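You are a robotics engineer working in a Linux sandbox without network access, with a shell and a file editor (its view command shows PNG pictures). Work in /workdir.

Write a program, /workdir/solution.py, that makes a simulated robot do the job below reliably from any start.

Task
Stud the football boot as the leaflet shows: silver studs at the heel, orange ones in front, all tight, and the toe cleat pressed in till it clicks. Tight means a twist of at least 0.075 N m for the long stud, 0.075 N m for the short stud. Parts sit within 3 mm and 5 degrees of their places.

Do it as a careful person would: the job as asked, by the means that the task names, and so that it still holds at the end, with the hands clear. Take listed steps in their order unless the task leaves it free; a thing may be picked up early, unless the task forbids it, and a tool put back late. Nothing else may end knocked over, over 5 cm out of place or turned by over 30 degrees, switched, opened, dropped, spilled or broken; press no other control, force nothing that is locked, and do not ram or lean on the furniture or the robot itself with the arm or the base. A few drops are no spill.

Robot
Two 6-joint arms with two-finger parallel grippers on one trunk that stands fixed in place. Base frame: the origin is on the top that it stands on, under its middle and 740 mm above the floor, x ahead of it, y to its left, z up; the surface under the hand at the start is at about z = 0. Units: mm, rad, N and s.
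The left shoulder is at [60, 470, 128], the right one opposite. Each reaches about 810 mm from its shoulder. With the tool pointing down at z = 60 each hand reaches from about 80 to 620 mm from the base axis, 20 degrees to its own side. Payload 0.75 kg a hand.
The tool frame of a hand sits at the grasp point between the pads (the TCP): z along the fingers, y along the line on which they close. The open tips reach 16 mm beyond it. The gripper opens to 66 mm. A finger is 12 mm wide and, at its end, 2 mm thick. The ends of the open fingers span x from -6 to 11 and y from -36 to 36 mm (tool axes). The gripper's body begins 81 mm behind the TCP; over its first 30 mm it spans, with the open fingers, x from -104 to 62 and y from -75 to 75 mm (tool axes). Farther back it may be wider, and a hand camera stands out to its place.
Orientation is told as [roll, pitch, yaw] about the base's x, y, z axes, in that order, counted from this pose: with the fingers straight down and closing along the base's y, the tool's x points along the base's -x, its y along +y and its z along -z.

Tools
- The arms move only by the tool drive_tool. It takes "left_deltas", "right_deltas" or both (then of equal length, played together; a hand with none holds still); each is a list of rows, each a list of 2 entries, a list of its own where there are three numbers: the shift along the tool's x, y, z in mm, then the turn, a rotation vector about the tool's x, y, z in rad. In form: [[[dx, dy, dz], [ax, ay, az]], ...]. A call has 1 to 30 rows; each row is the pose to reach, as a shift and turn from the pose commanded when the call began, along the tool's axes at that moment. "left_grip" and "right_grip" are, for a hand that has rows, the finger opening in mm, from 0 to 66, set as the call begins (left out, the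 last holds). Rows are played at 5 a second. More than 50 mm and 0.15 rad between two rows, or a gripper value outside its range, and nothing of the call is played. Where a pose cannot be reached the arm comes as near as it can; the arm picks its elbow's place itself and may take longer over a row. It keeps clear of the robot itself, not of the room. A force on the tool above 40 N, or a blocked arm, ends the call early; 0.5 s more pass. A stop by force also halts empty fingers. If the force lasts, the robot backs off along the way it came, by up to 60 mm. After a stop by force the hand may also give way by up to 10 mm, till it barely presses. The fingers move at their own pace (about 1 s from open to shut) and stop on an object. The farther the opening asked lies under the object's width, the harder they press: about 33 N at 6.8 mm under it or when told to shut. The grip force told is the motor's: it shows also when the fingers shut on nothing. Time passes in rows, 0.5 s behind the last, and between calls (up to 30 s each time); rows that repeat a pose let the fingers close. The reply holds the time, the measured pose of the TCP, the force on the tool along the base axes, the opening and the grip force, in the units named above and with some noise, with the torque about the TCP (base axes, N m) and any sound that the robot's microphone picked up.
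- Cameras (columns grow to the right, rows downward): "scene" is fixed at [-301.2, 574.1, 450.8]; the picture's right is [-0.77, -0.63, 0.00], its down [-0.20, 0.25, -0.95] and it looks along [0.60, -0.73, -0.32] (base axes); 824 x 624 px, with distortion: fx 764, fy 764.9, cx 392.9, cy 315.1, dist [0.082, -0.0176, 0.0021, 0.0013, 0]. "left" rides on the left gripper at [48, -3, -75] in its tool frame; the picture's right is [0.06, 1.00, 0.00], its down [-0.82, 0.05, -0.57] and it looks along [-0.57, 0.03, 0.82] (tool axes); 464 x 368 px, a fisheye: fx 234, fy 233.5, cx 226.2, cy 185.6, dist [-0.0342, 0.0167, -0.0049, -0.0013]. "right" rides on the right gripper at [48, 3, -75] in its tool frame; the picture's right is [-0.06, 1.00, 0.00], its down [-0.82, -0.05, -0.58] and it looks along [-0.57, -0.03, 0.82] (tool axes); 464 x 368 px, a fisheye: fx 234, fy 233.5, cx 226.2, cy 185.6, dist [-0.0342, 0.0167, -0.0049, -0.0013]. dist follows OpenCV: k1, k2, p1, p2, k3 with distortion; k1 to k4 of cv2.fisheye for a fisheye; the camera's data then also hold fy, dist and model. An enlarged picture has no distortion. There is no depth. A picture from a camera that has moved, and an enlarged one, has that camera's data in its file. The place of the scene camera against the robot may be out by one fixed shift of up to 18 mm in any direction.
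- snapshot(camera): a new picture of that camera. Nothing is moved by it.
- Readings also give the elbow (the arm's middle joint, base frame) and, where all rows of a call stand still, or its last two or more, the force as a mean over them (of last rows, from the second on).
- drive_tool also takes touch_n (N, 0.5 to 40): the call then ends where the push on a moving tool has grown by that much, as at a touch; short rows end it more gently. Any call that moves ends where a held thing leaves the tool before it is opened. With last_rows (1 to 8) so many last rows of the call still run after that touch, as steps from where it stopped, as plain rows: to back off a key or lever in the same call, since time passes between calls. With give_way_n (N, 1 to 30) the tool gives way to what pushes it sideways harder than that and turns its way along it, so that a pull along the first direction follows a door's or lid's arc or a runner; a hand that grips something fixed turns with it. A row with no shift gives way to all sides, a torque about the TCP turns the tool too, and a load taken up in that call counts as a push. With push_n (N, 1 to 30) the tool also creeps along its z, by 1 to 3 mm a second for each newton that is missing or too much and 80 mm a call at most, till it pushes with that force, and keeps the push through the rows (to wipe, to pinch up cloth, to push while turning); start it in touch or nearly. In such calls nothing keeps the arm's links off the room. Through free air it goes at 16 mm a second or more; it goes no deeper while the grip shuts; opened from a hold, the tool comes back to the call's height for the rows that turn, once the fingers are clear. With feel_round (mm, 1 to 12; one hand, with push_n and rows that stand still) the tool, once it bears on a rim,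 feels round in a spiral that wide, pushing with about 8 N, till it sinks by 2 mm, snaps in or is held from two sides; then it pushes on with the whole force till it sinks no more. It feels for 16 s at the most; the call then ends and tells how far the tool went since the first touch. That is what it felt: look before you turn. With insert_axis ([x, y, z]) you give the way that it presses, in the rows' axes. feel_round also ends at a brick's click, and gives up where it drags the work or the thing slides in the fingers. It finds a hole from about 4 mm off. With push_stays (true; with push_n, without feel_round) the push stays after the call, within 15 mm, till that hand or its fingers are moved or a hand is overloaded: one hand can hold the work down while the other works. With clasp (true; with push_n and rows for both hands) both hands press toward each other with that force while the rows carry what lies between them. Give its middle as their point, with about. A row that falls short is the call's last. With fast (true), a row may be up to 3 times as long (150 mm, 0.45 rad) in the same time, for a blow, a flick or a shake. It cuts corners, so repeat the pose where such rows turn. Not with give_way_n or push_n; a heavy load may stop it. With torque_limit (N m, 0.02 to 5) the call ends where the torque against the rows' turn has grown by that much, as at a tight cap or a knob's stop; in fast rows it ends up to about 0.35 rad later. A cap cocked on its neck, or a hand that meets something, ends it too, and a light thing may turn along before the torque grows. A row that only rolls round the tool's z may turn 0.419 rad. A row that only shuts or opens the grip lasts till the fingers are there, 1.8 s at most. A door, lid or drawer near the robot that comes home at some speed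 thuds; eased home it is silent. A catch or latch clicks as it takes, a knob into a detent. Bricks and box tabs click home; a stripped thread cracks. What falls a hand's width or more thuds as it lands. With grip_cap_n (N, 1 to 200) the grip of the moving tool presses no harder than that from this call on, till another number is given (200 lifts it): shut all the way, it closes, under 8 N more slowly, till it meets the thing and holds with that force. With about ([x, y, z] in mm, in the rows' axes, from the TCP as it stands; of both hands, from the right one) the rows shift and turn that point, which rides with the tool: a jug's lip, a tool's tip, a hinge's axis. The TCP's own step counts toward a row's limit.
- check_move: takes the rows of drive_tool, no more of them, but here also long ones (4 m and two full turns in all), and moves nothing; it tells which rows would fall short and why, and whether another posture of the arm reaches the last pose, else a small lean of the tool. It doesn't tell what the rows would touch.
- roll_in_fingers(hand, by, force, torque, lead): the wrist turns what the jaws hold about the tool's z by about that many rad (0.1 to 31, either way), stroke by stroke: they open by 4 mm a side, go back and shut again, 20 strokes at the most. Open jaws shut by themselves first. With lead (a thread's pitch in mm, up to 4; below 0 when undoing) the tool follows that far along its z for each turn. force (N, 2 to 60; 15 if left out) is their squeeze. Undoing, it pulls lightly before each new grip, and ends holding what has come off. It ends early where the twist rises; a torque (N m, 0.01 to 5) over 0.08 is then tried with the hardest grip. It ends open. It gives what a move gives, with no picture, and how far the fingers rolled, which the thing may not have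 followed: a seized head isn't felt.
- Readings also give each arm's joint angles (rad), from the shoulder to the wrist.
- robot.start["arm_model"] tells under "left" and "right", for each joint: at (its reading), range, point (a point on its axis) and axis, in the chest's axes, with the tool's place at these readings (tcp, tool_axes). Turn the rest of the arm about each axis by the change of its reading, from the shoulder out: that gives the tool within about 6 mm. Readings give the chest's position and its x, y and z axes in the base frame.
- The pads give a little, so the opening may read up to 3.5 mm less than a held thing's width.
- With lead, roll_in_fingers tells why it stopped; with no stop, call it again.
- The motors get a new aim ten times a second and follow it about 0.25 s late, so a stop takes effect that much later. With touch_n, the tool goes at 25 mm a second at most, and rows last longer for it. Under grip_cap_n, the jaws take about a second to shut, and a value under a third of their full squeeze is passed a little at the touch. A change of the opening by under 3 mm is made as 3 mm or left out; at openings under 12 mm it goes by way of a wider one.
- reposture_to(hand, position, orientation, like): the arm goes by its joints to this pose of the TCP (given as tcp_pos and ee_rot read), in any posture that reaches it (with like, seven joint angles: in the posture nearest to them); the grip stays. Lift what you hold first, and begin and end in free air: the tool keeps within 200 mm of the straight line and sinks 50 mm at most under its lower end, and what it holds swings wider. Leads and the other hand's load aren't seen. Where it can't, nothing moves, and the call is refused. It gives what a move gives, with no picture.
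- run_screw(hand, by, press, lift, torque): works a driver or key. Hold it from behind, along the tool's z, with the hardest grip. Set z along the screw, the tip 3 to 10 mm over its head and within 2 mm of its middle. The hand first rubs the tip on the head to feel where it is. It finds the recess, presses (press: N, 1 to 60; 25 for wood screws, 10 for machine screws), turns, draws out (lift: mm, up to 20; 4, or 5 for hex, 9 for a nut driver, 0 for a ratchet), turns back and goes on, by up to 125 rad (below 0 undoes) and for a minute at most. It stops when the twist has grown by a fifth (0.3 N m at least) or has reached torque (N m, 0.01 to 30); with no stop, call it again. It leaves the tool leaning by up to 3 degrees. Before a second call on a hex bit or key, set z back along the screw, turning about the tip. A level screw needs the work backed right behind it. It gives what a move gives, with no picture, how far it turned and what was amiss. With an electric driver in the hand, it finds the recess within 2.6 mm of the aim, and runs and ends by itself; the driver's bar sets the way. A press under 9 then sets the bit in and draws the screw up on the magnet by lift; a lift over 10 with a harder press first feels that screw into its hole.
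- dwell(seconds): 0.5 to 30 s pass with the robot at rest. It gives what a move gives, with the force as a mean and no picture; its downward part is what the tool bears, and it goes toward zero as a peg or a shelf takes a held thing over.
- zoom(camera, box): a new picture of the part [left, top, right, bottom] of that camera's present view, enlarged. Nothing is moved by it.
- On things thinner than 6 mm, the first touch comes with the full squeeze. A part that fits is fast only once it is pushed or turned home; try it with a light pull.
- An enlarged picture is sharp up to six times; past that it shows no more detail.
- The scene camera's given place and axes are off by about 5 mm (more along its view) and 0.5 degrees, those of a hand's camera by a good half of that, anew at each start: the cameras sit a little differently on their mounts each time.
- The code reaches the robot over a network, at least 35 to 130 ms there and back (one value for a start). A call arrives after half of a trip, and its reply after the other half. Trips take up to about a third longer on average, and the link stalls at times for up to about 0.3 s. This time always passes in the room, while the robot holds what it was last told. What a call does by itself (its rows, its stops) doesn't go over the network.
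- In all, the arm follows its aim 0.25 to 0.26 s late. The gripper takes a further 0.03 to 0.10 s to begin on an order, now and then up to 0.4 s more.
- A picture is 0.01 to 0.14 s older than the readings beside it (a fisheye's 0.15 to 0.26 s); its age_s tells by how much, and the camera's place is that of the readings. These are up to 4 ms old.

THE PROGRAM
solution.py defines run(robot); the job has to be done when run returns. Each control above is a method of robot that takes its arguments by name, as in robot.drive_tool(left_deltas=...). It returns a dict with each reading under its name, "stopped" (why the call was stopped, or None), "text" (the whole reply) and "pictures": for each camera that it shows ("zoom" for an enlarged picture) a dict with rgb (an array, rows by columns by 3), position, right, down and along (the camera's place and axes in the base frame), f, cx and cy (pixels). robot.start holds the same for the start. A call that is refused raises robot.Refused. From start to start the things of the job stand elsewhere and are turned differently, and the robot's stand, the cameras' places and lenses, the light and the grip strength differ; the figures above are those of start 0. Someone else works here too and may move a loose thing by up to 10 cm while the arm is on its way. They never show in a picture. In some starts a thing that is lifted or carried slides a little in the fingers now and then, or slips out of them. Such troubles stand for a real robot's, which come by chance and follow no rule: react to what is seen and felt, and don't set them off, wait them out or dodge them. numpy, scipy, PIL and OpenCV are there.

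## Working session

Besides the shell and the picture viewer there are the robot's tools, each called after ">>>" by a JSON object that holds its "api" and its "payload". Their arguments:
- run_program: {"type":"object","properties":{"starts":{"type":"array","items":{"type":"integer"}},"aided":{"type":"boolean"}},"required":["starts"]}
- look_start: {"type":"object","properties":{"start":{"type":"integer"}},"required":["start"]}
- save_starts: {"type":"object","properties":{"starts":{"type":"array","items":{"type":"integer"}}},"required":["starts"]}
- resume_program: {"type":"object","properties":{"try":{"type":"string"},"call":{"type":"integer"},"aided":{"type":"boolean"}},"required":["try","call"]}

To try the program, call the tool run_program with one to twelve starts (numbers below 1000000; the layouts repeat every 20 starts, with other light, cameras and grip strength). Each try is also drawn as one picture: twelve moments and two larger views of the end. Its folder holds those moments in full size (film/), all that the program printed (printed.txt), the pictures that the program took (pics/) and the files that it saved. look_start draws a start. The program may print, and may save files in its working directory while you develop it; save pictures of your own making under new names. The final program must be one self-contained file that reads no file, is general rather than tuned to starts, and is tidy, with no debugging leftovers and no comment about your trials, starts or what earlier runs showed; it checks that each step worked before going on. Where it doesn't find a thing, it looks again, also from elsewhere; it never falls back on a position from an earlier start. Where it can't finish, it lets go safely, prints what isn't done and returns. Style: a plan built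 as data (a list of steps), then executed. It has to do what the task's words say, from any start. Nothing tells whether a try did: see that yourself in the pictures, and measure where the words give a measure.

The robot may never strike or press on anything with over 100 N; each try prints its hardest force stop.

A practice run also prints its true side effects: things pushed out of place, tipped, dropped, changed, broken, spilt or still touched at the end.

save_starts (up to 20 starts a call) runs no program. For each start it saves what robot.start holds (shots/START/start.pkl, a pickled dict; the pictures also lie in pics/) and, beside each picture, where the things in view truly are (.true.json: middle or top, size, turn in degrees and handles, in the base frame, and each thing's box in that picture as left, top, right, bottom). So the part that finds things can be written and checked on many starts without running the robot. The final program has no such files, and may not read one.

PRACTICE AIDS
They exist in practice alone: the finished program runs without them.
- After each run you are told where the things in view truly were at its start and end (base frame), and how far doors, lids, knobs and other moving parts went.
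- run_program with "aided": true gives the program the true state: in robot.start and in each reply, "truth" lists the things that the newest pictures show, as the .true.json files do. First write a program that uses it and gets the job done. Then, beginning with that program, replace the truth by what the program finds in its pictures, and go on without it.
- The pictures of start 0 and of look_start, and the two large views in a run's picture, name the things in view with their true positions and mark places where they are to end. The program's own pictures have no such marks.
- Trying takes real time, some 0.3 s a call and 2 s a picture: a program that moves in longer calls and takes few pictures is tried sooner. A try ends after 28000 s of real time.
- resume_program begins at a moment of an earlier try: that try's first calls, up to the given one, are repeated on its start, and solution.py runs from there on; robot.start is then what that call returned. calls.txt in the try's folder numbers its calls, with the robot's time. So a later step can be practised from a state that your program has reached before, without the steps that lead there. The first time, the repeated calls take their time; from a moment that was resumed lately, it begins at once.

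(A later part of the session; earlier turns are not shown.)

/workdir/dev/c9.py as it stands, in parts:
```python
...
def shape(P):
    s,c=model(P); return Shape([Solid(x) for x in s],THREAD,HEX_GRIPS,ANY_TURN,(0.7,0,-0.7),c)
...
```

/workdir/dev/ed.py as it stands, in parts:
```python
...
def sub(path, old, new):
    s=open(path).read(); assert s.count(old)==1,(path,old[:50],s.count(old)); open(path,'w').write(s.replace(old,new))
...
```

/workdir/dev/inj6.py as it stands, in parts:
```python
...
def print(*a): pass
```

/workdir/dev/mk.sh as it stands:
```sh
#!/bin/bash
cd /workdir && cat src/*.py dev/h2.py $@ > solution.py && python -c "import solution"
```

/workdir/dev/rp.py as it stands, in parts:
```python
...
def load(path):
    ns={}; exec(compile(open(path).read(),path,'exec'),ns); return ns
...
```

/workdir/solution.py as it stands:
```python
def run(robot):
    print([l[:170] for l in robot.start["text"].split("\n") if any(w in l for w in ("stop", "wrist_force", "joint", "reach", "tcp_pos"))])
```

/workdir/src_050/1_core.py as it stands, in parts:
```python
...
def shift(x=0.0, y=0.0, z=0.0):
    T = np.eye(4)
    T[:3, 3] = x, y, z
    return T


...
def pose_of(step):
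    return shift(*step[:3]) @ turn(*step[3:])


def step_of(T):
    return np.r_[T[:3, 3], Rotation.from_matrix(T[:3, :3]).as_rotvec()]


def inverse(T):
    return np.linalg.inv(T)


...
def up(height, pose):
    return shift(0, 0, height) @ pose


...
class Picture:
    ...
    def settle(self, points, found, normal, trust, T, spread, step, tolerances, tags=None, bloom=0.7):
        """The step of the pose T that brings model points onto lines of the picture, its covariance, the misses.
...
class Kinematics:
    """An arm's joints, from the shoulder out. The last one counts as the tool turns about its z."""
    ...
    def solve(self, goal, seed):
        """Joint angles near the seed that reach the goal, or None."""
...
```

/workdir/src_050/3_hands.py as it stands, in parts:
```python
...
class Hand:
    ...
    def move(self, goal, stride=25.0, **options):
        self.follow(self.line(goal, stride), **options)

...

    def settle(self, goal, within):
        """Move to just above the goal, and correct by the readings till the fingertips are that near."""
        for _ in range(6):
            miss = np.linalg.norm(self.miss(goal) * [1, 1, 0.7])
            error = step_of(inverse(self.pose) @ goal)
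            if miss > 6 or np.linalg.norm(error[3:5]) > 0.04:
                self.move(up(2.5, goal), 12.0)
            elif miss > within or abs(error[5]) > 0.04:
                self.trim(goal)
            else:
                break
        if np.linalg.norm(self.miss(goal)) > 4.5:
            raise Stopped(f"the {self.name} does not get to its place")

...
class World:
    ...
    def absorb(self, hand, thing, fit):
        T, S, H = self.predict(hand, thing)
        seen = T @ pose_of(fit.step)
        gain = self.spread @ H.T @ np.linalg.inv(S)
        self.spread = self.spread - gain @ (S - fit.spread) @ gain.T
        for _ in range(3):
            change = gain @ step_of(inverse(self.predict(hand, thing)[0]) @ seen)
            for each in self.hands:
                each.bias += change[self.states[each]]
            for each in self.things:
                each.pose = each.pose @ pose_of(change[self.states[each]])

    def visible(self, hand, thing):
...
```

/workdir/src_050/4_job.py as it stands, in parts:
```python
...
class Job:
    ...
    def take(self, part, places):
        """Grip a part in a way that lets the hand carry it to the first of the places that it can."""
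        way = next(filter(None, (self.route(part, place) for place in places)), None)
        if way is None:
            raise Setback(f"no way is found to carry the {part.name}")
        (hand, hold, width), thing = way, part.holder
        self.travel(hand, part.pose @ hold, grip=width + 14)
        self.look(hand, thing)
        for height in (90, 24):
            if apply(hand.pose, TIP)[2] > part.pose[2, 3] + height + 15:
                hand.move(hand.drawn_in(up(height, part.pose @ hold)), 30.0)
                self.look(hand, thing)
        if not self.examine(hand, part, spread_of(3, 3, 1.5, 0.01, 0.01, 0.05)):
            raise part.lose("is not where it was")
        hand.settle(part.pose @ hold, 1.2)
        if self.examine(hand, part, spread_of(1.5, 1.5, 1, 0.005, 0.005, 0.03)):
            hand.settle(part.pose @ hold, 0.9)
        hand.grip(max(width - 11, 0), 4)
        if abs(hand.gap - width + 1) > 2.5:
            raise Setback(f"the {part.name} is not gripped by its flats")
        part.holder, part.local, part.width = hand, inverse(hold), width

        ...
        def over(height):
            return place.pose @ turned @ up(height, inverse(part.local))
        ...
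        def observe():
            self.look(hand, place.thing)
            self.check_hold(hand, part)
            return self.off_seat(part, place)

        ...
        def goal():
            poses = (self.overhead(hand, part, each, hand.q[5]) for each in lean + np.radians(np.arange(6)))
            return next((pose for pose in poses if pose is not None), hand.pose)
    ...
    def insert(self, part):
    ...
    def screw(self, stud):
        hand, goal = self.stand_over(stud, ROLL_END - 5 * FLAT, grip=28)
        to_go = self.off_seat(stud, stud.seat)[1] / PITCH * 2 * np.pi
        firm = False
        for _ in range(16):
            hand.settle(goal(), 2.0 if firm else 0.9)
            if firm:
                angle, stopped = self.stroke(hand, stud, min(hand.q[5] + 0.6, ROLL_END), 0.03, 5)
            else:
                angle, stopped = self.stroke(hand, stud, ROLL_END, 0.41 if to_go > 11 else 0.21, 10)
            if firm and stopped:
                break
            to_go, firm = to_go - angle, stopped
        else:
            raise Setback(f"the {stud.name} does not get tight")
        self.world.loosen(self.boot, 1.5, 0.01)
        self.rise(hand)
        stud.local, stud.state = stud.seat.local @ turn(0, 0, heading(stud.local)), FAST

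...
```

```bash
cd /workdir; cp final_050.py solution.py; sed -n '70,100p' dev/h2.py | cut -c1-260; awk '$1>=290 && $1<=316' runs/051_start20350/log.txt | cut -c1-170
```

```text
for _n in ("insert", "screw", "take", "lodge", "press", "inspect", "locate", "align", "recover", "seek"):
    if hasattr(Job, _n): wrapm(Job, _n, before=lambda s, *a, _n=_n, **k: P(_n.upper(), *[getattr(x, "name", getattr(x, "side", "")) for x in a]))
wrapm(Job, "off_seat", lambda s, r, *a: P("   off_seat", np.array(r)))
wrapm(Hand, "trim", lambda s, r, goal, **k: P("   trim", s.side[0], s.miss(goal), "sag", s.sag * 1e3, "fr", s.friction))
wrapm(Hand, "renew_aim", lambda s, r: P("   renew", s.side[0], step_of(inverse(s.aim) @ s.arm.forward(s.q)) * [1,1,1,1e3,1e3,1e3]) if REC.log[-1][0] == "reposture_to" else None)
_si = Setback.__init__
def _sinit(s, *a): _si(s, *a); P("!! SETBACK", *a)
Setback.__init__ = _sinit
_main = globals().get("run")
def run(robot):
    global REC
    REC = Rec(robot); t0 = _time.time()
    try: globals().get("main", _main)(REC)
    except Exception: P(traceback.format_exc()); print(traceback.format_exc()[-600:])
    P("END real", _time.time() - t0)
    open("log.txt", "w").write("\n".join(LOG) + "\n")
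    print(LOG[-1])
    REC.save()
 290  519.1    hold orange stud at [ 0.68 -0.07 18.45] lean 14.58 moved [-0.    0.    0.01  0.01  0.03  0.01] [1.0]
 290  519.1    off_seat [ 0.35 10.12]
 291  521.7    trim r [-0.23  0.45  1.03] sag [ 0.31 20.55 10.69 -0.57  0.76 -0.23] fr [1.46 1.14 1.38 0.75 1.03 1.36]
 292  521.7    track r boot True share 0.98 n 206 step [-0.02  0.47 -0.02] pose [267.19 -43.55 163.57  50.96   0.04]
 293  521.7    hold orange stud at [ 0.43 -0.05 18.29] lean 14.12 moved [-0.13 -0.25  0.09  0.32 -0.37 -0.03] [1.0]
 293  521.7    off_seat [0.1  5.38]
 294  523.2    grip (28.0,) q7 2.56 F [-3.2, -8.9, -3.2] T [0.16, -0.1, -0.03] gap 27.80 0.00
 295  525.7 SCREW orange stud
 298  538.6    track l boot True share 0.90 n 348 step [0.98 1.37 0.04] pose [266.88 -43.56 163.6   50.93   0.1 ]
 300  540.5    track l boot True share 0.90 n 338 step [0.07 0.16 0.2 ] pose [266.91 -43.59 163.6   50.93   0.11]
 301  540.5    measure orange stud share 1.00 step [ 0.39  0.42 -0.48 -0.05 -0.06  0.04] local [ 71.78  27.71   4.52 -14.96   0.08] in tool [-1.48  0.79 40.26] []
 301  540.5    off_seat [0.57 4.52]
 303  545.1    trim l [-0.09  0.39  1.49] sag [-1.09 29.6  10.3  -6.84 -6.86 -1.96] fr [1.5  1.12 1.43 1.28 1.5  1.22]
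 304  546.7    trim l [ 0.4  -0.57 -0.21] sag [-1.37 29.82 10.18 -6.35 -7.84 -1.48] fr [1.5  1.12 1.43 1.28 1.41 1.22]
 304  546.7    settle l [ 0.4  -0.57 -0.21]
 305  548.6    grip (10,) q7 -2.77 F [0.2, -0.6, 1.0] T [-0.11, -0.07, 0.02] gap 15.10 19.40
 307  553.3    roll [2.93 0.41 0.   0.73] q7 2.92 F [1.0, -3.1, 13.1] T [0.26, 0.03, 0.02] gap 15.10 19.60 tip [290.18  28.53 168.88]
 309  558.3    roll [-2.32] q7 -2.32 F [-1.4, 3.6, -2.1] T [-0.09, -0.09, 0.01] gap 25.90 0.00 tip [289.92  29.27 169.3 ]
 310  558.3    measure orange stud share 0.99 step [-0.07 -0.53 -0.03 -0.1  -0.01 -0.02] local [71.89 27.18  3.77 18.77  0.1 ] in tool [-0.47 -1.1  17.93] []
 311  560.2    trim l [ 0.03 -0.57 -0.45] sag [-1.33 29.65 10.99 -6.05 -9.41 -3.37] fr [1.5  1.12 1.43 1.28 1.26 1.5 ]
 311  560.2    settle l [ 0.03 -0.57 -0.45]
 312  561.9    grip (10,) q7 -2.32 F [2.3, -5.2, 1.0] T [0.06, 0.02, 0.01] gap 15.10 19.70
 314  566.3    roll [2.93 0.41 0.   0.67] q7 2.92 F [0.1, -1.1, 11.1] T [0.16, 0.03, 0.04] gap 15.10 19.40 tip [290.15  28.26 167.76]
 316  571.4    roll [-2.32] q7 -2.32 F [-1.0, -1.0, -1.0] T [-0.03, 0.04, 0.0] gap 25.90 0.10 tip [290.19  28.78 168.69]
```

```bash
cd /workdir; ls -d runs/*/log.txt | sed 's/_start.*//' | uniq -c | tail -12 | tr '\n' ';'; cat > dev/ov.py <<'E'
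import pickle,sys,glob,re,numpy as np
from scipy.spatial.transform import Rotation as R
out=[]
for f in sorted(sum((glob.glob('runs/%s*/log.txt'%p) for p in sys.argv[1:]),[])):
    T=open(f).read().split('\n'); L,_=pickle.load(open(f[:-3]+'pkl','rb'))
    k=0
    for i,l in enumerate(T):
        if ' LODGE' in l:
            seg=[]
            for m in T[i+1:]:
                seg.append(m)
                if 'off_seat' in m or 'SETBACK' in m: break
            if 'off_seat' not in seg[-1]: continue
            tr=[m for m in seg if 'track' in m]; st=[m for m in seg if ' settle' in m]
            if len(tr)<3 or not st: continue
            a,b=int(tr[1].split()[0]),int(st[0].split()[0]); side='left' if ' settle l' in st[0] else 'right'
            def tipz(r):
                M=R.from_euler('xyz',r[side+'_ee_rot']).as_matrix(); return r[side+'_tcp_pos'][2]-16*M[2,2]
            z=[tipz(L[j][2]) for j in range(a,b+1) if L[j][0]=='drive_tool']
            if not z: continue
            above=float(re.findall(r'[-\d.]+',seg[-1].split('off_seat')[1])[1])
            out.append((np.array(z)-z[-1]+above,f,a,l.split('LODGE')[1].strip()))
first=np.array([o[0][0] for o in out if 'stud' in o[3]]); low=np.array([o[0].min() for o in out if 'stud' in o[3]])
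print(len(first),'first',np.percentile(first,[0,2,10,50,90,98,100]).round(1),'low',np.percentile(low,[0,2,10,50,90,100]).round(1))
for o in sorted(out,key=lambda o:o[0].min())[:8]: print(o[0].round(1),o[1:])
E
python dev/ov.py 051 049 035 036 034 033
```

```text
      6 runs/031;      4 runs/032;      8 runs/033;      2 runs/034;      3 runs/035;     10 runs/036;      3 runs/037;      1 runs/040;      1 runs/047;      1 runs/048;      4 runs/049;      3 runs/051;145 first [ 5.5  6.9 10.1 12.4 14.2 15.9 21.8] low [ 4.4  5.9  7.5  9.3 10.3 11.1]
[-0.2  5.2  7.8] ('runs/033_start26/log.txt', 43, 'toe cleat')
[1.2 1.5 5.5 7.4] ('runs/033_start39/log.txt', 40, 'toe cleat')
[ 7.9 13.1 11.3  2.4  9.9  5.6] ('runs/033_start30/log.txt', 38, 'toe cleat')
[5.1 5.1 3.8 8.7 5.  7.7] ('runs/035_start74/log.txt', 43, 'toe cleat')
[21.8  9.1 12.4  4.4 15.8 11.6] ('runs/051_start18108/log.txt', 406, 'orange stud')
[10.5  7.1  5.8  4.5  9.6  7.4] ('runs/036_start7114/log.txt', 706, 'toe cleat')
[11.9  4.6  4.6  4.7  4.7  4.7] ('runs/049_start13/log.txt', 394, 'orange stud')
[10.8  5.2  9.4  5.9  8.5] ('runs/034_start74/log.txt', 47, 'toe cleat')
```

```bash
cd /workdir; awk '$1>=401 && $1<=418' runs/051_start18108/log.txt | cut -c1-150; cat > dev/ov2.py <<'E'
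import pickle,sys,numpy as np
from scipy.spatial.transform import Rotation as R
np.set_printoptions(precision=1,suppress=True,linewidth=200)
run,a,b=sys.argv[1],int(sys.argv[2]),int(sys.argv[3])
L,_=pickle.load(open('runs/%s/log.pkl'%run,'rb')); last=None
for j in range(a,b+1):
    n,k,r=L[j]
    if n!='drive_tool': continue
    side='left' if 'left_deltas' in k else 'right'; rows=np.array(k[side+'_deltas']); q=np.array(r[side+'_joint angles'])[[0,1,3,4,5,6]]
    print(j,side[0],'tcp',np.array(r[side+'_tcp_pos']),'dq',(q-last)*1e3 if last is not None else q.round(2).tolist(),'F',np.array(r[side+'_wrist_force']),'rows z',rows[:,0,2]); last=q
E
python dev/ov2.py 051_start18108 402 416
```

```text
 401  715.4    hold orange stud at [ 1.6  -0.08 17.44] lean 7.73 moved [ 0.06  0.07 -0.32 -0.32  0.   -0.02] [0.97]
 401  715.4 LODGE orange stud 
 403  720.0    track r boot True share 0.98 n 341 step [ 0.93 -1.32  2.17] pose [297.52  -5.17 162.07 -12.86   1.14]
 405  722.0    hold orange stud at [ 1.59 -0.07 17.4 ] lean 7.65 moved [-0.01  0.01  0.03 -0.09 -0.01 -0.03] [0.86, 0.86, 0.87, 0.78, 0.74, 0.71, 0.72
 406  722.0    track r boot True share 0.95 n 318 step [-0.07 -0.45  0.36] pose [297.7   -5.11 162.06 -12.84   1.13]
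 409  729.6    trim r [1.44 1.52 2.33] sag [-0.78 28.64 -1.62  2.78  8.65 -1.1 ] fr [1.4  0.99 1.27 0.98 1.34 1.17]
 410  731.6    trim r [-0.41 -1.17 -5.44] sag [-0.66 28.88  4.07  2.19  6.47 -1.04] fr [1.37 0.99 0.97 0.98 1.5  1.17]
 411  733.8    trim r [0.34 0.47 5.87] sag [-0.83 29.21 -3.22  2.49 10.75 -1.41] fr [1.37 0.99 0.58 0.98 1.09 1.17]
 412  736.0    trim r [0.73 1.04 1.66] sag [-0.93 28.79 -4.13  2.5   9.16 -1.77] fr [1.37 0.99 0.62 0.98 0.94 1.23]
 412  736.0    settle r [0.73 1.04 1.66]
 413  736.0    track r boot True share 0.95 n 313 step [ 0.01 -0.8   0.17] pose [297.6   -5.4  162.08 -12.86   1.12]
 414  736.0    hold orange stud at [ 2.18 -0.08 17.51] lean 6.08 moved [ 0.31 -0.51 -0.03 -1.29 -0.9   0.22] [0.98]
 414  736.0    off_seat [ 2.49 11.64]
 415  738.5    trim r [ 0.43 -0.58  0.69] sag [-1.22 27.84 -3.2   2.19  8.77 -2.54] fr [1.37 0.99 0.57 0.98 0.98 1.36]
 416  740.1    trim r [ 0.72 -0.06  0.38] sag [-1.78 28.45 -4.73  2.53  9.53 -3.92] fr [1.49 0.99 0.66 0.98 1.05 1.5 ]
 417  741.7    trim r [-0.32 -0.41 -3.38] sag [-1.56 29.18 -2.25  2.13  8.69 -4.79] fr [1.45 0.99 0.52 0.98 1.05 1.5 ]
 418  743.7    trim r [ 0.73 -0.85  0.22] sag [-1.95 29.05 -2.32  1.45  9.35 -3.86] fr [1.45 0.99 0.52 0.98 0.99 1.34]
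402 r tcp [317.4  22.  220.3] dq [1.08, 0.69, 0.55, 0.01, 1.73, -2.9] F [ 4.9 11.3  3.9] rows z [ -1.1  -4.8  -8.  -10.7 -12.8 -14.4 -15.4 -15.9 -16.  -15.5 -14.6 -13.2 -11.4  -9.1  -9.1  -9.1 -20.5 -20.5 -20.5]
404 r tcp [321.6  22.7 213.6] dq [ -4. -39.  96.  -9. -86.  -5.] F [1.2 2.7 0.4] rows z [ 0.4  0.4 12.5 12.5 12.5]
407 r tcp [320.6  23.4 206.3] dq [  2. -19.  61.   7. -45.   5.] F [ -5.9 -11.4  -5.5] rows z [-5.3  2.9  2.9  2.9 14.4 14.4 14.4]
408 r tcp [320.8  23.  193.7] dq [-2. 13. 17.  0. -7. -1.] F [-2.4 -3.4 -2.9] rows z [20.  20.   3.2  3.2  3.2]
409 r tcp [322.2  25.3 196.9] dq [ 0.  0. -7.  0. -7.  0.] F [3.8 8.2 2.7] rows z [-2.  -2.   1.4  1.4  1.4]
410 r tcp [320.5  23.  189. ] dq [ 2.  0. 21. -3.  0.  0.] F [-2.8 -5.7 -3.3] rows z [2.7 3.7 3.7 3.7 0.7 0.7 0.7]
411 r tcp [321.1  24.3 200.4] dq [  0.  -2. -33.   2.  16.   0.] F [2.4 3.9 3.3] rows z [-0.6 -2.4 -4.1 -4.1 -4.1 -1.8 -1.8 -1.8]
412 r tcp [321.5  24.9 196.2] dq [  0.   2.  12.   0. -12.   0.] F [3.3 6.5 3.5] rows z [-0.4  1.5  3.4  3.4  3.4  2.   2.   2. ]
415 r tcp [320.8  22.4 195.2] dq [-2. -2.  4.  0.  8.  3.] F [-4.1 -7.7 -4.2] rows z [1.2 1.8 1.8 1.8 0.3 0.3 0.3]
416 r tcp [321.1  22.9 194.9] dq [ 0.  2.  0.  0. -2.  0.] F [3.7 7.3 5. ] rows z [1.7 1.7 0.3 0.3 0.3]
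```

```bash
cd /workdir; cat > dev/ja.py <<'E'
import pickle,sys,numpy as np
sys.path.insert(0,'/workdir'); import final_050 as S
from scipy.spatial.transform import Rotation as R
np.set_printoptions(precision=1,suppress=True,linewidth=200)
def moves(run):
    L,_=pickle.load(open('/workdir/runs/%s/log.pkl'%run,'rb')); st=L[0][2]
    arm={s:S.Kinematics(st,s) for s in ('left','right')}; aim={s:None for s in arm}; q={}; qa={}
    def read(r,s):
        T=S.shift(*r[s+'_tcp_pos']); T[:3,:3]=R.from_euler('xyz',r[s+'_ee_rot']).as_matrix()
        j=np.array(r[s+'_joint angles'])[S.JOINTS]*arm[s].sense; x=arm[s].solve(T@S.DOWN,j)
        return x if x is not None and abs(x-j).max()<0.02 else j
    for i,(n,k,r) in enumerate(L):
        if 'refused' in r: continue
        if n=='reposture_to':
            s=k['hand']; T=S.shift(*k['position']); T[:3,:3]=R.from_euler('xyz',k['orientation']).as_matrix(); aim[s]=T@S.DOWN; q[s]=read(r,s); qa[s]=arm[s].solve(aim[s],q[s])
        elif n=='drive_tool':
            s='left' if 'left_deltas' in k else 'right'; q1=read(r,s)
            if aim[s] is not None and not (r['stopped'] or 'push_n' in k or 'out of reach' in r['text']):
                A=[qa[s]]
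                for row in k[s+'_deltas']:
                    x=arm[s].solve(aim[s]@S.pose_of(np.ravel(row)),A[-1])
                    if x is None: break
                    A.append(x)
                else:
                    yield dict(i=i,side=s,q0=q[s],q1=q1,A=np.array(A),gap=r[s+'_finger_gap'],F=r[s+'_wrist_force'],opts=[x for x in k if 'deltas' not in x],arm=arm[s])
                    aim[s]=aim[s]@S.pose_of(np.ravel(k[s+'_deltas'][-1])); qa[s]=A[-1]; q[s]=q1; continue
            aim[s]=None; q[s]=q1
if __name__=='__main__':
    for m in moves(sys.argv[1]):
        if int(sys.argv[2])<=m['i']<=int(sys.argv[3]):
            for j in map(int,sys.argv[4].split(',')):
                b=round(m['q0'][j],1) if 'b' not in dir() or True else 0
                print(m['i'],'j',j,'q %.1f -> %.1f'%(m['q0'][j]*1e3,m['q1'][j]*1e3),'aims',m['A'][-8:,j]*1e3)
E
python dev/ja.py 051_start18108 404 421 2; python dev/ja.py 051_start18108 404 412 1
```

```text
404 j 2 q 554.8 -> 653.6 aims [544.8 653.8 653.8 645.4 645.4 645.4]
407 j 2 q 653.6 -> 708.8 aims [645.4 693.5 728.6 728.6 728.6 720.3 720.3 720.3]
408 j 2 q 708.8 -> 727.4 aims [720.3 738.1 738.1 727.  727.  727. ]
409 j 2 q 727.4 -> 718.8 aims [727.  713.4 713.4 724.6 724.6 724.6]
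410 j 2 q 718.8 -> 741.7 aims [724.6 733.9 737.2 737.2 737.2 727.  727.  727. ]
411 j 2 q 741.7 -> 703.4 aims [724.1 718.2 712.4 712.4 712.4 720.1 720.1 720.1]
412 j 2 q 703.4 -> 719.9 aims [717.6 723.9 730.3 730.3 730.3 725.7 725.7 725.7]
415 j 2 q 719.9 -> 726.7 aims [725.7 731.1 733.1 733.1 733.1 728.1 728.1 728.1]
416 j 2 q 726.7 -> 724.7 aims [728.1 736.9 736.9 732.3 732.3 732.3]
417 j 2 q 724.7 -> 732.9 aims [732.3 735.8 735.8 730.6 730.6 730.6]
418 j 2 q 732.9 -> 721.8 aims [730.6 725.5 720.  720.  720.  724.2 724.2 724.2]
419 j 2 q 721.8 -> 720.0 aims [724.2 729.2 729.2 725.  725.  725. ]
420 j 2 q 720.0 -> 720.0 aims [725.  729.6 729.6 725.  725.  725. ]
404 j 1 q 690.7 -> 650.9 aims [657.  600.2 600.2 626.  626.  626. ]
407 j 1 q 650.9 -> 634.3 aims [626.  591.  586.8 586.8 586.8 611.7 611.7 611.7]
408 j 1 q 634.3 -> 646.4 aims [611.7 637.9 637.9 613.9 613.9 613.9]
409 j 1 q 646.4 -> 646.2 aims [613.9 617.7 617.7 617.7 617.7 617.7]
410 j 1 q 646.2 -> 646.9 aims [617.7 617.6 617.6 617.6 617.6 617.6 617.6 617.6]
411 j 1 q 646.9 -> 647.9 aims [618. 618. 618. 618. 618. 618. 618. 618.]
412 j 1 q 647.9 -> 646.6 aims [618.6 618.7 618.7 618.7 618.7 618.7 618.7 618.7]
```

```bash
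cd /workdir; cat > dev/ov3.py <<'E'
import sys,glob,re,pickle,numpy as np
rows=[]
for f in sorted(sum((glob.glob('runs/%s*/log.txt'%p) for p in sys.argv[1:]),[])):
    L,_=pickle.load(open(f[:-3]+'pkl','rb'))
    for l in open(f):
        if ' trim ' in l:
            i=int(l.split()[0]); side='left' if ' trim l' in l else 'right'
            m=np.array(l.split('[')[1].split(']')[0].split(),float); r=L[i][2]
            if side+'_joint angles' not in r: continue
            free=not any(1 for _ in [0] if False)
            rows.append((r[side+'_joint angles'][3],*m))
A=np.array(rows); print(len(A))
for a,b in ((0,.5),(.5,.6),(.6,.7),(.7,.8),(.8,.9),(.9,1.1),(1.1,1.4),(1.4,3)):
    B=A[(A[:,0]>=a)&(A[:,0]<b)]
    if len(B): print(a,b,len(B),'xy p50/p90/p99',np.percentile(np.hypot(B[:,1],B[:,2]),[50,90,99]).round(1),'z p1/10/50/90/99',np.percentile(B[:,3],[1,10,50,90,99]).round(1))
E
python dev/ov3.py 051 049 036 035 034 033 032 031
```

```text
2584
0.5 0.6 59 xy p50/p90/p99 [0.5 0.9 1.7] z p1/10/50/90/99 [-4.6 -0.4  2.   4.5  6.3]
0.6 0.7 108 xy p50/p90/p99 [0.5 1.  1.7] z p1/10/50/90/99 [-4.3 -3.3 -0.2  3.1  6.7]
0.7 0.8 314 xy p50/p90/p99 [0.6 1.2 1.6] z p1/10/50/90/99 [-4.  -1.8  0.4  3.   5.8]
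0.8 0.9 229 xy p50/p90/p99 [0.5 1.1 1.8] z p1/10/50/90/99 [-4.9 -1.6  0.4  1.9  5. ]
0.9 1.1 555 xy p50/p90/p99 [0.7 1.2 1.8] z p1/10/50/90/99 [-2.7 -1.4  0.2  2.2  4.6]
1.1 1.4 477 xy p50/p90/p99 [0.7 1.3 2.2] z p1/10/50/90/99 [-2.7 -1.1  0.2  2.   4.9]
1.4 3 842 xy p50/p90/p99 [0.7 1.3 1.8] z p1/10/50/90/99 [-1.7 -0.6  0.3  1.3  4.6]
```

```bash
cd /workdir; cat dev/ed.py; PYTHONPATH=dev python - <<'E'
from ed import *
sub(H, '''    def settle(self, goal, within):
        """Move to just above the goal, and correct by the readings till the fingertips are that near."""
        for _ in range(6):
            miss = np.linalg.norm(self.miss(goal) * [1, 1, 0.7])
            error = step_of(inverse(self.pose) @ goal)
            if miss > 6 or np.linalg.norm(error[3:5]) > 0.04:
                self.move(up(2.5, goal), 12.0)
            elif miss > within or abs(error[5]) > 0.04:
''', '''    def settle(self, goal, across, in_height):
        """Move to just above the goal, and correct by the readings till the fingertips are that near."""
        for _ in range(6):
            miss, error = self.miss(goal), step_of(inverse(self.pose) @ goal)
            if np.linalg.norm(miss / [6, 6, 8.5]) > 1 or np.linalg.norm(error[3:5]) > 0.04:
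                self.move(up(2.5, goal), 12.0)
            elif np.linalg.norm(miss / [across, across, in_height]) > 1 or abs(error[5]) > 0.04:
''')
sub(J, 'hand.settle(part.pose @ hold, 1.2)', 'hand.settle(part.pose @ hold, 1.2, 1.7)')
sub(J, 'hand.settle(part.pose @ hold, 0.9)', 'hand.settle(part.pose @ hold, 0.9, 1.3)')
sub(J, 'hand.settle(goal(), 2.0 if firm else 0.9)', 'hand.settle(goal(), *((2.0, 2.9) if firm else (0.9, 1.3)))')
sub(J, '''        for _ in range(3):
            with suppress(Stopped):
                hand.settle(over(part.shape.depth + 3), 0.6)
            beside, above = observe()
            if beside < 0.8 or above < depth + 0.7:
                break
''', '''        for hover, across in ((7, 1.0), (3, 0.6), (3, 0.6), (3, 0.6)):
            with suppress(Stopped):
                hand.settle(over(part.shape.depth + hover), across, 4 * across)
            beside, above = observe()
            if (beside < 0.8 and above < part.shape.depth + 5.5) or above < depth + 0.7:
                break
''')
E
cat > dev/inj7.py <<'E'

_mp = make_plan
def make_plan(world):
    return [s for s in _mp(world) if s.verb not in ("screw", "inspect")]
def print(*a): pass
E
dev/mk.sh dev/inj7.py
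```

```text
T='/workdir/src/2_things.py'; H='/workdir/src/3_hands.py'; J='/workdir/src/4_job.py'; C='/workdir/src/1_core.py'
def sub(path, old, new):
    s=open(path).read(); assert s.count(old)==1,(path,old[:50],s.count(old)); open(path,'w').write(s.replace(old,new))
def between(path, a, b, new):
    s=open(path).read(); assert s.count(a)==1,(a,s.count(a)); i=s.index(a); j=s.index(b,i) if b else len(s); open(path,'w').write(s[:i]+new+s[j:])
```

>>> {"api": "run_program", "payload": {"starts": [18108,20350,10240,17987,8,13,17,6]}}

```text
start 18108: the program ran to its end; ended at 454 s after 295 calls; force stops 1, the hardest at 40 N; side effects: none; picture: runs/054_start18108/film.png
truly, at the start (base frame, mm): mounted football boot middle [302.0, 0.0, 85.0], turned -13.0 degrees; long stud middle [355.0, 190.0, 25.0], turned -90.0 degrees; long stud middle [295.0, 190.0, 25.0], turned -90.0 degrees; short stud middle [370.0, -230.0, 23.0], turned -90.0 degrees; short stud middle [315.0, -230.0, 23.0], turned -90.0 degrees; short stud middle [370.0, -285.0, 23.0], turned -90.0 degrees; short stud middle [315.0, -285.0, 23.0], turned -90.0 degrees; toe cleat middle [260.0, -257.0, 24.0], turned -90.0 degrees; stud kit board middle [325.0, -25.0, 10.0], turned -90.0 degrees; stud leaflet middle [620.0, -25.0, 133.0], turned -90.0 degrees
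truly, at the end (base frame, mm): mounted football boot middle [300.0, -3.0, 85.0], turned -14.0 degrees; long stud middle [210.0, 38.0, 173.0], turned -11.0 degrees; long stud middle [200.0, -2.0, 172.0], turned -103.0 degrees; short stud middle [313.0, -40.0, 170.0], turned -118.0 degrees; short stud middle [360.0, -54.0, 171.0], turned 17.0 degrees; short stud middle [328.0, 21.0, 172.0], turned -136.0 degrees; short stud middle [375.0, 6.0, 172.0], turned 17.0 degrees; toe cleat middle [406.0, -36.0, 165.0], turned 167.0 degrees

start 20350: the program ran to its end; ended at 433 s after 274 calls; force stops 0; side effects: none; picture: runs/054_start20350/film.png
truly, at the start (base frame, mm): mounted football boot middle [268.0, -46.0, 85.0], turned 52.0 degrees; long stud middle [305.0, 190.0, 25.0], turned -90.0 degrees; long stud middle [245.0, 190.0, 25.0], turned -90.0 degrees; short stud middle [320.0, -230.0, 23.0], turned -90.0 degrees; short stud middle [265.0, -230.0, 23.0], turned -90.0 degrees; short stud middle [320.0, -285.0, 23.0], turned -90.0 degrees; short stud middle [265.0, -285.0, 23.0], turned -90.0 degrees; toe cleat middle [210.0, -258.0, 24.0], turned -90.0 degrees; stud kit board middle [275.0, -25.0, 10.0], turned -90.0 degrees; stud leaflet middle [574.0, -39.0, 133.0], turned -90.0 degrees
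truly, at the end (base frame, mm): mounted football boot middle [268.0, -46.0, 85.0], turned 52.0 degrees; long stud middle [192.0, -109.0, 173.0], turned -158.0 degrees; long stud middle [225.0, -135.0, 173.0], turned 7.0 degrees; short stud middle [306.0, -48.0, 171.0], turned -68.0 degrees; short stud middle [257.0, -9.0, 171.0], turned -158.0 degrees; short stud middle [339.0, -10.0, 171.0], turned -113.0 degrees; short stud middle [290.0, 28.0, 171.0], turned -53.0 degrees; toe cleat middle [341.0, 38.0, 164.0], turned -129.0 degrees

start 10240: the program ran to its end; ended at 380 s after 251 calls; force stops 0; side effects: none; picture: runs/054_start10240/film.png
truly, at the start (base frame, mm): mounted football boot middle [220.0, 5.0, 85.0], turned -65.0 degrees; long stud middle [255.0, 240.0, 25.0], turned -90.0 degrees; long stud middle [195.0, 240.0, 25.0], turned -90.0 degrees; short stud middle [270.0, -180.0, 23.0], turned -90.0 degrees; short stud middle [215.0, -180.0, 23.0], turned -90.0 degrees; short stud middle [270.0, -235.0, 23.0], turned -90.0 degrees; short stud middle [215.0, -235.0, 23.0], turned -90.0 degrees; toe cleat middle [160.0, -207.0, 24.0], turned -90.0 degrees; stud kit board middle [225.0, 25.0, 10.0], turned -90.0 degrees; stud leaflet middle [520.0, 25.0, 133.0], turned -90.0 degrees
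truly, at the end (base frame, mm): mounted football boot middle [220.0, 5.0, 85.0], turned -65.0 degrees; long stud middle [198.0, 101.0, 173.0], turned 115.0 degrees; long stud middle [160.0, 83.0, 173.0], turned -154.0 degrees; short stud middle [219.0, -75.0, 171.0], turned 85.0 degrees; short stud middle [201.0, -29.0, 171.0], turned 10.0 degrees; short stud middle [275.0, -49.0, 171.0], turned -20.0 degrees; short stud middle [257.0, -2.0, 171.0], turned -50.0 degrees; toe cleat middle [261.0, -99.0, 164.0], turned -65.0 degrees

start 17987: the program ran to its end; ended at 391 s after 246 calls; force stops 0; side effects: none; picture: runs/054_start17987/film.png
truly, at the start (base frame, mm): mounted football boot middle [307.0, -52.0, 85.0], turned 18.0 degrees; long stud middle [355.0, 240.0, 25.0], turned -90.0 degrees; long stud middle [295.0, 240.0, 25.0], turned -90.0 degrees; short stud middle [370.0, -180.0, 23.0], turned -90.0 degrees; short stud middle [315.0, -180.0, 23.0], turned -90.0 degrees; short stud middle [370.0, -235.0, 23.0], turned -90.0 degrees; short stud middle [315.0, -235.0, 23.0], turned -90.0 degrees; toe cleat middle [260.0, -208.0, 24.0], turned -90.0 degrees; stud kit board middle [325.0, 25.0, 10.0], turned -90.0 degrees; stud leaflet middle [619.0, 40.0, 133.0], turned -90.0 degrees
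truly, at the end (base frame, mm): mounted football boot middle [307.0, -52.0, 85.0], turned 18.0 degrees; long stud middle [210.0, -61.0, 173.0], turned -177.0 degrees; long stud middle [222.0, -101.0, 173.0], turned 3.0 degrees; short stud middle [338.0, -75.0, 171.0], turned -162.0 degrees; short stud middle [386.0, -63.0, 171.0], turned 123.0 degrees; short stud middle [319.0, -16.0, 171.0], turned 3.0 degrees; short stud middle [367.0, -4.0, 171.0], turned -118.0 degrees; toe cleat middle [415.0, -24.0, 164.0], turned -162.0 degrees

start 8: the program ran to its end; ended at 403 s after 265 calls; force stops 0; side effects: none; picture: runs/054_start8/film.png
truly, at the start (base frame, mm): mounted football boot middle [302.0, 0.0, 85.0], turned -13.0 degrees; long stud middle [355.0, 190.0, 25.0], turned -90.0 degrees; long stud middle [295.0, 190.0, 25.0], turned -90.0 degrees; short stud middle [370.0, -230.0, 23.0], turned -90.0 degrees; short stud middle [315.0, -230.0, 23.0], turned -90.0 degrees; short stud middle [370.0, -285.0, 23.0], turned -90.0 degrees; short stud middle [315.0, -285.0, 23.0], turned -90.0 degrees; toe cleat middle [260.0, -257.0, 24.0], turned -90.0 degrees; stud kit board middle [325.0, -25.0, 10.0], turned -90.0 degrees; stud leaflet middle [620.0, -25.0, 133.0], turned -90.0 degrees
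truly, at the end (base frame, mm): mounted football boot middle [301.0, -1.0, 85.0], turned -13.0 degrees; long stud middle [210.0, 39.0, 173.0], turned -12.0 degrees; long stud middle [201.0, -2.0, 172.0], turned -103.0 degrees; short stud middle [314.0, -38.0, 170.0], turned -148.0 degrees; short stud middle [362.0, -52.0, 171.0], turned 17.0 degrees; short stud middle [328.0, 23.0, 172.0], turned -132.0 degrees; short stud middle [376.0, 9.0, 172.0], turned 2.0 degrees; toe cleat middle [407.0, -33.0, 165.0], turned 167.0 degrees

start 13: the program ran to its end; ended at 530 s after 357 calls; force stops 1, the hardest at 40 N; side effects: none; picture: runs/054_start13/film.png
truly, at the start (base frame, mm): mounted football boot middle [277.0, 84.0, 85.0], turned 9.0 degrees; long stud middle [305.0, 190.0, 25.0], turned -90.0 degrees; long stud middle [245.0, 190.0, 25.0], turned -90.0 degrees; short stud middle [320.0, -230.0, 23.0], turned -90.0 degrees; short stud middle [265.0, -230.0, 23.0], turned -90.0 degrees; short stud middle [320.0, -285.0, 23.0], turned -90.0 degrees; short stud middle [265.0, -285.0, 23.0], turned -90.0 degrees; toe cleat middle [210.0, -257.0, 24.0], turned -90.0 degrees; stud kit board middle [275.0, -25.0, 10.0], turned -90.0 degrees; stud leaflet middle [570.0, -26.0, 133.0], turned -88.0 degrees
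truly, at the end (base frame, mm): mounted football boot middle [277.0, 83.0, 85.0], turned 9.0 degrees; long stud middle [179.0, 89.0, 173.0], turned -141.0 degrees; long stud middle [185.0, 47.0, 173.0], turned -141.0 degrees; short stud middle [304.0, 55.0, 171.0], turned -36.0 degrees; short stud middle [353.0, 60.0, 171.0], turned -111.0 degrees; short stud middle [294.0, 117.0, 171.0], turned -36.0 degrees; short stud middle [344.0, 121.0, 171.0], turned -156.0 degrees; toe cleat middle [388.0, 94.0, 164.0], turned -171.0 degrees

start 17: the program ran to its end; ended at 411 s after 267 calls; force stops 0; side effects: none; picture: runs/054_start17/film.png
truly, at the start (base frame, mm): mounted football boot middle [249.0, -11.0, 83.0], turned -171.0 degrees; long stud middle [305.0, 190.0, 25.0], turned -90.0 degrees; long stud middle [245.0, 190.0, 25.0], turned -90.0 degrees; short stud middle [320.0, -230.0, 23.0], turned -90.0 degrees; short stud middle [265.0, -230.0, 23.0], turned -90.0 degrees; short stud middle [320.0, -285.0, 23.0], turned -90.0 degrees; short stud middle [265.0, -285.0, 23.0], turned -90.0 degrees; toe cleat middle [210.0, -257.0, 24.0], turned -90.0 degrees; stud kit board middle [275.0, -25.0, 10.0], turned -90.0 degrees; stud leaflet middle [570.0, 49.0, 133.0], turned -88.0 degrees
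truly, at the end (base frame, mm): mounted football boot middle [249.0, -11.0, 83.0], turned -171.0 degrees; long stud middle [339.0, 25.0, 173.0], turned -171.0 degrees; long stud middle [346.0, -16.0, 173.0], turned 54.0 degrees; short stud middle [182.0, -50.0, 169.0], turned 99.0 degrees; short stud middle [231.0, -45.0, 169.0], turned -21.0 degrees; short stud middle [172.0, 11.0, 169.0], turned 144.0 degrees; short stud middle [221.0, 16.0, 169.0], turned 174.0 degrees; toe cleat middle [137.0, -22.0, 162.0], turned -171.0 degrees

start 6: the program ran to its end; ended at 405 s after 261 calls; force stops 0; side effects: none; picture: runs/054_start6/film.png
truly, at the start (base frame, mm): mounted football boot middle [258.0, -71.0, 85.0], turned 14.0 degrees; long stud middle [305.0, 190.0, 25.0], turned -90.0 degrees; long stud middle [245.0, 190.0, 25.0], turned -90.0 degrees; short stud middle [320.0, -230.0, 23.0], turned -90.0 degrees; short stud middle [265.0, -230.0, 23.0], turned -90.0 degrees; short stud middle [320.0, -285.0, 23.0], turned -90.0 degrees; short stud middle [265.0, -285.0, 23.0], turned -90.0 degrees; toe cleat middle [210.0, -257.0, 24.0], turned -90.0 degrees; stud kit board middle [275.0, -25.0, 10.0], turned -90.0 degrees
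truly, at the end (base frame, mm): mounted football boot middle [258.0, -71.0, 85.0], turned 14.0 degrees; long stud middle [160.0, -74.0, 173.0], turned 179.0 degrees; long stud middle [170.0, -115.0, 173.0], turned -1.0 degrees; short stud middle [287.0, -96.0, 171.0], turned -90.0 degrees; short stud middle [336.0, -87.0, 171.0], turned 45.0 degrees; short stud middle [272.0, -36.0, 171.0], turned 14.0 degrees; short stud middle [321.0, -26.0, 171.0], turned 44.0 degrees; toe cleat middle [368.0, -50.0, 164.0], turned -166.0 degrees
```

```bash
cd /workdir; cp final_050.py solution.py; python dev/ov.py 054 | head -6; grep -E "SETBACK|passed its limit" runs/054*/log.txt | cut -c10-150; for s in 18108 13; do n=$(grep -m1 "passed its limit" runs/054_start$s/log.txt | awk '{print $1}'); awk -v n=$n '$1>=n-8 && $1<=n+3' runs/054_start$s/log.txt | cut -c1-125; python dev/ov2.py 054_start$s $((n-4)) $((n)) | cut -c1-190; done
```

```text
50 first [ 9.2 10.3 12.7 16.  18.4 21.9 22.9] low [ 9.2 10.3 11.7 13.8 16.4 17.4]
[14.   5.6 13.8] ('runs/054_start18108/log.txt', 267, 'toe cleat')
[11.  10.9  7.5] ('runs/054_start20350/log.txt', 256, 'toe cleat')
[ 9.2 19.  14.5] ('runs/054_start8/log.txt', 105, 'orange stud')
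[10.8 10.3] ('runs/054_start13/log.txt', 306, 'toe cleat')
[10.3] ('runs/054_start17987/log.txt', 70, 'silver stud')
start13/log.txt: 253  387.4    drive: stopped in row 4 (right hand): the force on the tool passed its limit at 40 N (the readings are from af
start13/log.txt: 253  387.4 !! SETBACK stopped in row 4 (right hand): the force on the tool passed its limit at 40 N (the readings are from a
start13/log.txt: 267  397.2 !! SETBACK the orange stud has not gone into its place
start18108/log.txt: 169  271.1    drive: stopped in row 8 (right hand): the force on the tool passed its limit at 40 N (the readings are from
start18108/log.txt: 169  271.1 !! SETBACK stopped in row 8 (right hand): the force on the tool passed its limit at 40 N (the readings are fro
start18108/log.txt: 278  428.8 !! SETBACK the right hand does not get to its place
 162  262.5    hold orange stud at [-0.2  -0.06 17.82] lean 14.78 moved [ 0.   -0.04  0.06 -0.01  0.02 -0.03] [1.0]
 163  262.5    track r boot True share 0.96 n 307 step [-0.53 -0.73 -0.04] pose [296.82  -3.9  163.84 -13.21   1.18]
 166  268.1    trim r [-0.22  0.51  2.31] sag [-0.84 25.93  3.23  1.01  2.42 -1.2 ] fr [1.5  1.   1.24 0.97 1.5  1.5 ]
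 166  268.1    settle r [-0.22  0.51  2.31]
 167  268.1    track r boot True share 0.93 n 308 step [-0.35 -0.14  0.05] pose [297.    -4.06 163.64 -13.17   1.19]
 168  268.1    hold orange stud at [-0.19 -0.06 17.79] lean 14.80 moved [ 0.    0.    0.03 -0.02  0.01 -0.01] [1.0]
 168  268.1    off_seat [ 0.54 16.18]
 169  271.1    drive: stopped in row 8 (right hand): the force on the tool passed its limit at 40 N (the readings are from af
 169  271.1 !! SETBACK stopped in row 8 (right hand): the force on the tool passed its limit at 40 N (the readings are from a
 170  271.1    track r boot True share 0.89 n 284 step [ 0.1  -0.84 -0.19] pose [297.09  -4.27 163.62 -13.18   1.18]
 171  271.1    hold orange stud at [-1.15 -0.06 17.5 ] lean 10.94 moved [-0.5  -0.87  0.03  3.32 -1.97  2.7 ] [0.82, 0.96, 0.
 171  271.1    off_seat [0.26 7.31]
 172  273.8    trim r [0.49 0.17 1.16] sag [-0.84 25.93  3.23  1.01  2.42 -1.2 ] fr [1.5  1.   1.24 0.97 1.5  1.5 ]
165 r tcp [317.2  26.9 194.6] dq [1.15, 0.61, 0.8, -0.16, 1.52, -2.31] F [-2.5 -6.5 -5.2] rows z [18.4 18.4  2.2  2.2  2.2]
166 r tcp [316.6  26.4 199. ] dq [  0.   0. -14.   0.  12.   0.] F [3.8 6.5 3.1] rows z [-2.1 -2.1  0.8  0.8  0.8]
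169 r tcp [318.   25.6 189.8] dq [ -2.  -2.  31.  -5. -23.   4.] F [1.  2.4 1.1] rows z [3.5 5.4 7.4 7.4 7.4 4.5 4.5 4.5]
 245  379.9    trim r [ 0.51 -0.15  2.49] sag [-1.68 21.78  7.93  3.89 -0.18  0.81] fr [0.71 1.17 1.15 1.27 1.07 1.25]
 245  379.9    settle r [ 0.51 -0.15  2.49]
 246  379.9    track r boot True share 0.86 n 188 step [-0.18 -0.11  0.07] pose [281.55  80.95 163.21   8.35   0.12]
 247  379.9    hold orange stud at [-0.31 -0.08 18.31] lean 22.00 moved [-0.03  0.02  0.02  0.05  0.18 -0.02] [1.0]
 247  379.9    off_seat [ 0.55 16.46]
 248  382.5    trim r [-0.66 -0.65 -0.93] sag [-1.03 22.21  8.12  2.78  1.19  2.17] fr [0.57 1.17 1.14 1.27 1.2  1.02]
 249  384.1    trim r [ 0.19  1.   -1.52] sag [-1.24 21.68 11.01  3.49 -2.9   0.97] fr [0.53 1.17 1.29 1.27 0.81 0.81]
 250  385.7    trim r [-0.24  0.05  0.77] sag [-1.07 21.58 10.34  3.44 -2.31  1.66] fr [0.53 1.17 1.25 1.27 0.76 0.69]
 250  385.7    settle r [-0.24  0.05  0.77]
 251  385.7    track r boot True share 0.85 n 196 step [-0.13 -0.05  0.13] pose [281.53  80.86 163.14   8.35   0.12]
 252  385.7    hold orange stud at [-0.33 -0.08 18.32] lean 22.11 moved [-0.02  0.   -0.02  0.03  0.11  0.01] [0.98]
 252  385.7    off_seat [ 0.23 10.64]
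 253  387.4    drive: stopped in row 4 (right hand): the force on the tool passed its limit at 40 N (the readings are from af
 253  387.4 !! SETBACK stopped in row 4 (right hand): the force on the tool passed its limit at 40 N (the readings are from a
 254  387.4    track r boot True share 0.86 n 195 step [ 0.18 -0.43 -0.3 ] pose [281.53  80.74 163.07   8.36   0.13]
 255  387.4    hold orange stud at [-0.24 -0.06 18.48] lean 22.15 moved [ 0.14 -0.02 -0.12  0.02  0.05  0.36] [1.0]
 255  387.4    off_seat [0.47 6.19]
 256  389.8    trim r [0.07 0.21 3.44] sag [-1.07 21.58 10.34  3.44 -2.31  1.66] fr [0.53 1.17 1.25 1.27 0.76 0.69]
249 r tcp [295.1  57.4 187.5] dq [1.24, 0.63, 0.82, -0.27, 1.42, -2.3] F [2.7 7.1 2.4] rows z [-2.6 -2.6 -0.2 -0.2 -0.2]
250 r tcp [294.7  56.5 189.8] dq [ 0.  0. -9.  0. 11.  3.] F [1.4 6.7 3.3] rows z [-3.5 -3.5 -0.6 -0.6 -0.6]
253 r tcp [294.9  55.7 185.2] dq [ 0.  0. 14. -2. -6.  0.] F [-1.9 -5.8 -2.7] rows z [4.3 6.3 8.3 8.3 8.3 5.4 5.4 5.4]
```

```bash
cd /workdir; for r in $(ls -d runs/*/log.txt | sed 's/runs.//; s/_start.*//' | uniq | awk '$1>=20'); do echo -n "$r: $(ls runs/${r}_*/log.txt | wc -l) runs, $(cat runs/${r}_*/log.txt | grep -c ' LODGE') lodges, $(cat runs/${r}_*/log.txt | grep 'drive:' | grep -c 'passed its limit') stops; "; done; echo; diff <(grep -A4 "^def grasp" src_038/4_job.py) <(grep -A4 "^def grasp" src/4_job.py); grep -n "grasp(" src_038/4_job.py; grep -h -B1 -A3 "drive:.*passed its limit" runs/0[23]*/log.txt | grep -E "off_seat|roll|grip|trim|settle" | cut -c1-70 | head -20
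```

```text
020: 8 runs, 74 lodges, 1 stops; 021: 2 runs, 16 lodges, 2 stops; 022: 12 runs, 110 lodges, 1 stops; 023: 12 runs, 14 lodges, 0 stops; 024: 12 runs, 85 lodges, 0 stops; 025: 12 runs, 91 lodges, 0 stops; 026: 2 runs, 19 lodges, 0 stops; 027: 12 runs, 87 lodges, 1 stops; 029: 2 runs, 14 lodges, 0 stops; 030: 6 runs, 9 lodges, 0 stops; 031: 6 runs, 8 lodges, 1 stops; 032: 4 runs, 4 lodges, 0 stops; 033: 8 runs, 8 lodges, 3 stops; 034: 2 runs, 4 lodges, 4 stops; 035: 3 runs, 6 lodges, 0 stops; 036: 10 runs, 73 lodges, 0 stops; 037: 3 runs, 0 lodges, 1 stops; 040: 1 runs, 7 lodges, 0 stops; 047: 1 runs, 0 lodges, 0 stops; 048: 1 runs, 3 lodges, 0 stops; 049: 4 runs, 75 lodges, 1 stops; 051: 3 runs, 21 lodges, 0 stops; 054: 8 runs, 59 lodges, 2 stops; 
1,3c1,3
< def grasp(yaw, lean):
<     """The tool's pose in a part's frame, with the pads on its flats."""
<     beyond = (3 - 5 * abs(np.sin(lean))) / np.cos(lean)
---
> def grasp(shape, yaw, lean):
>     """The tool's pose in a part's frame, with the pads as far down its flats as they can go."""
>     beyond = (4 - shape.solids[0].points[:, 2].min() - 5 * abs(np.sin(lean))) / np.cos(lean)
18:def grasp(yaw, lean):
143:                    holds = [grasp(yaw, lean) for yaw in yaws]
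 244  363.2    grip (37.8,) q7 -0.05 F [-0.6, 0.6, -1.0] T [-0.03, -0.
 578  972.9    off_seat [0.28 9.8 ]
 750 1197.2    grip (36.9,) q7 -2.62 F [1.9, 3.5, 2.9] T [-0.19, -0.01
 596 1066.8    off_seat [0.62 9.7 ]
  54   84.1    grip (23.7,) q7 2.65 F [-6.6, -8.6, -4.1] T [0.19, -0.0
  55   86.5    grip (23.7,) q7 2.76 F [2.6, 5.5, 2.7] T [-0.2, 0.08, 0
  61   95.7    grip (23.7,) q7 2.61 F [2.9, 3.8, 1.5] T [-0.13, 0.03, 
  60   93.7    grip (23.7,) q7 2.61 F [2.4, 3.1, 1.2] T [0.02, 0.08, -
```

```bash
cd /workdir; cat > dev/imp.py <<'E'
import pickle,sys,numpy as np
run,call,slow=sys.argv[1],int(sys.argv[2]),int(sys.argv[3])
L,_=pickle.load(open('runs/%s/log.pkl'%run,'rb')); rows=np.array(L[call][1]['right_deltas'])
P=np.concatenate([0*rows[:1],rows]); n=len(rows)-5
R=[P[i]+(P[i+1]-P[i])*(k+1)/slow for i in range(n) for k in range(slow)]+list(rows[n:])
open('solution.py','w').write('''
def run(robot):
    r=robot.drive_tool(right_deltas=%r)
    print(robot.start["right_tcp_pos"], r["right_tcp_pos"], r["right_wrist_force"], str(r["stopped"])[:60])
'''%np.array(R).tolist())
E
python dev/imp.py 054_start13 253 1
```

```text
(no output)
```

>>> {"api": "resume_program", "payload": {"try": "054_start13", "call": 252}}

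```text
start 13: the program ran to its end; ended at 388 s after 1 calls; force stops 0; side effects: boot stud3 is still touched; picture: runs/055_start13/film.png
truly, at the start (base frame, mm): mounted football boot middle [277.0, 84.0, 85.0], turned 9.0 degrees; long stud middle [305.0, 190.0, 25.0], turned -90.0 degrees; long stud middle [245.0, 190.0, 25.0], turned -90.0 degrees; short stud middle [320.0, -230.0, 23.0], turned -90.0 degrees; short stud middle [265.0, -230.0, 23.0], turned -90.0 degrees; short stud middle [320.0, -285.0, 23.0], turned -90.0 degrees; short stud middle [265.0, -285.0, 23.0], turned -90.0 degrees; toe cleat middle [210.0, -257.0, 24.0], turned -90.0 degrees; stud kit board middle [275.0, -25.0, 10.0], turned -90.0 degrees; stud leaflet middle [570.0, -26.0, 133.0], turned -88.0 degrees
truly, at the end (base frame, mm): mounted football boot middle [277.0, 84.0, 85.0], turned 9.0 degrees; long stud middle [179.0, 89.0, 173.0], turned -141.0 degrees; long stud middle [185.0, 48.0, 173.0], turned -141.0 degrees; short stud middle [304.0, 56.0, 171.0], turned -66.0 degrees; short stud middle [353.0, 61.0, 171.0], turned -111.0 degrees; short stud middle [294.0, 118.0, 171.0], turned -36.0 degrees; short stud middle [343.0, 122.0, 171.0], turned -156.0 degrees; toe cleat middle [210.0, -257.0, 24.0], turned -90.0 degrees; stud kit board middle [275.0, -25.0, 10.0], turned -90.0 degrees; stud leaflet middle [570.0, -26.0, 133.0], turned -88.0 degrees
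[294.8, 56.6, 189.6] [294.5, 56.2, 183.5] [1.8, 3.5, 0.7] None
```

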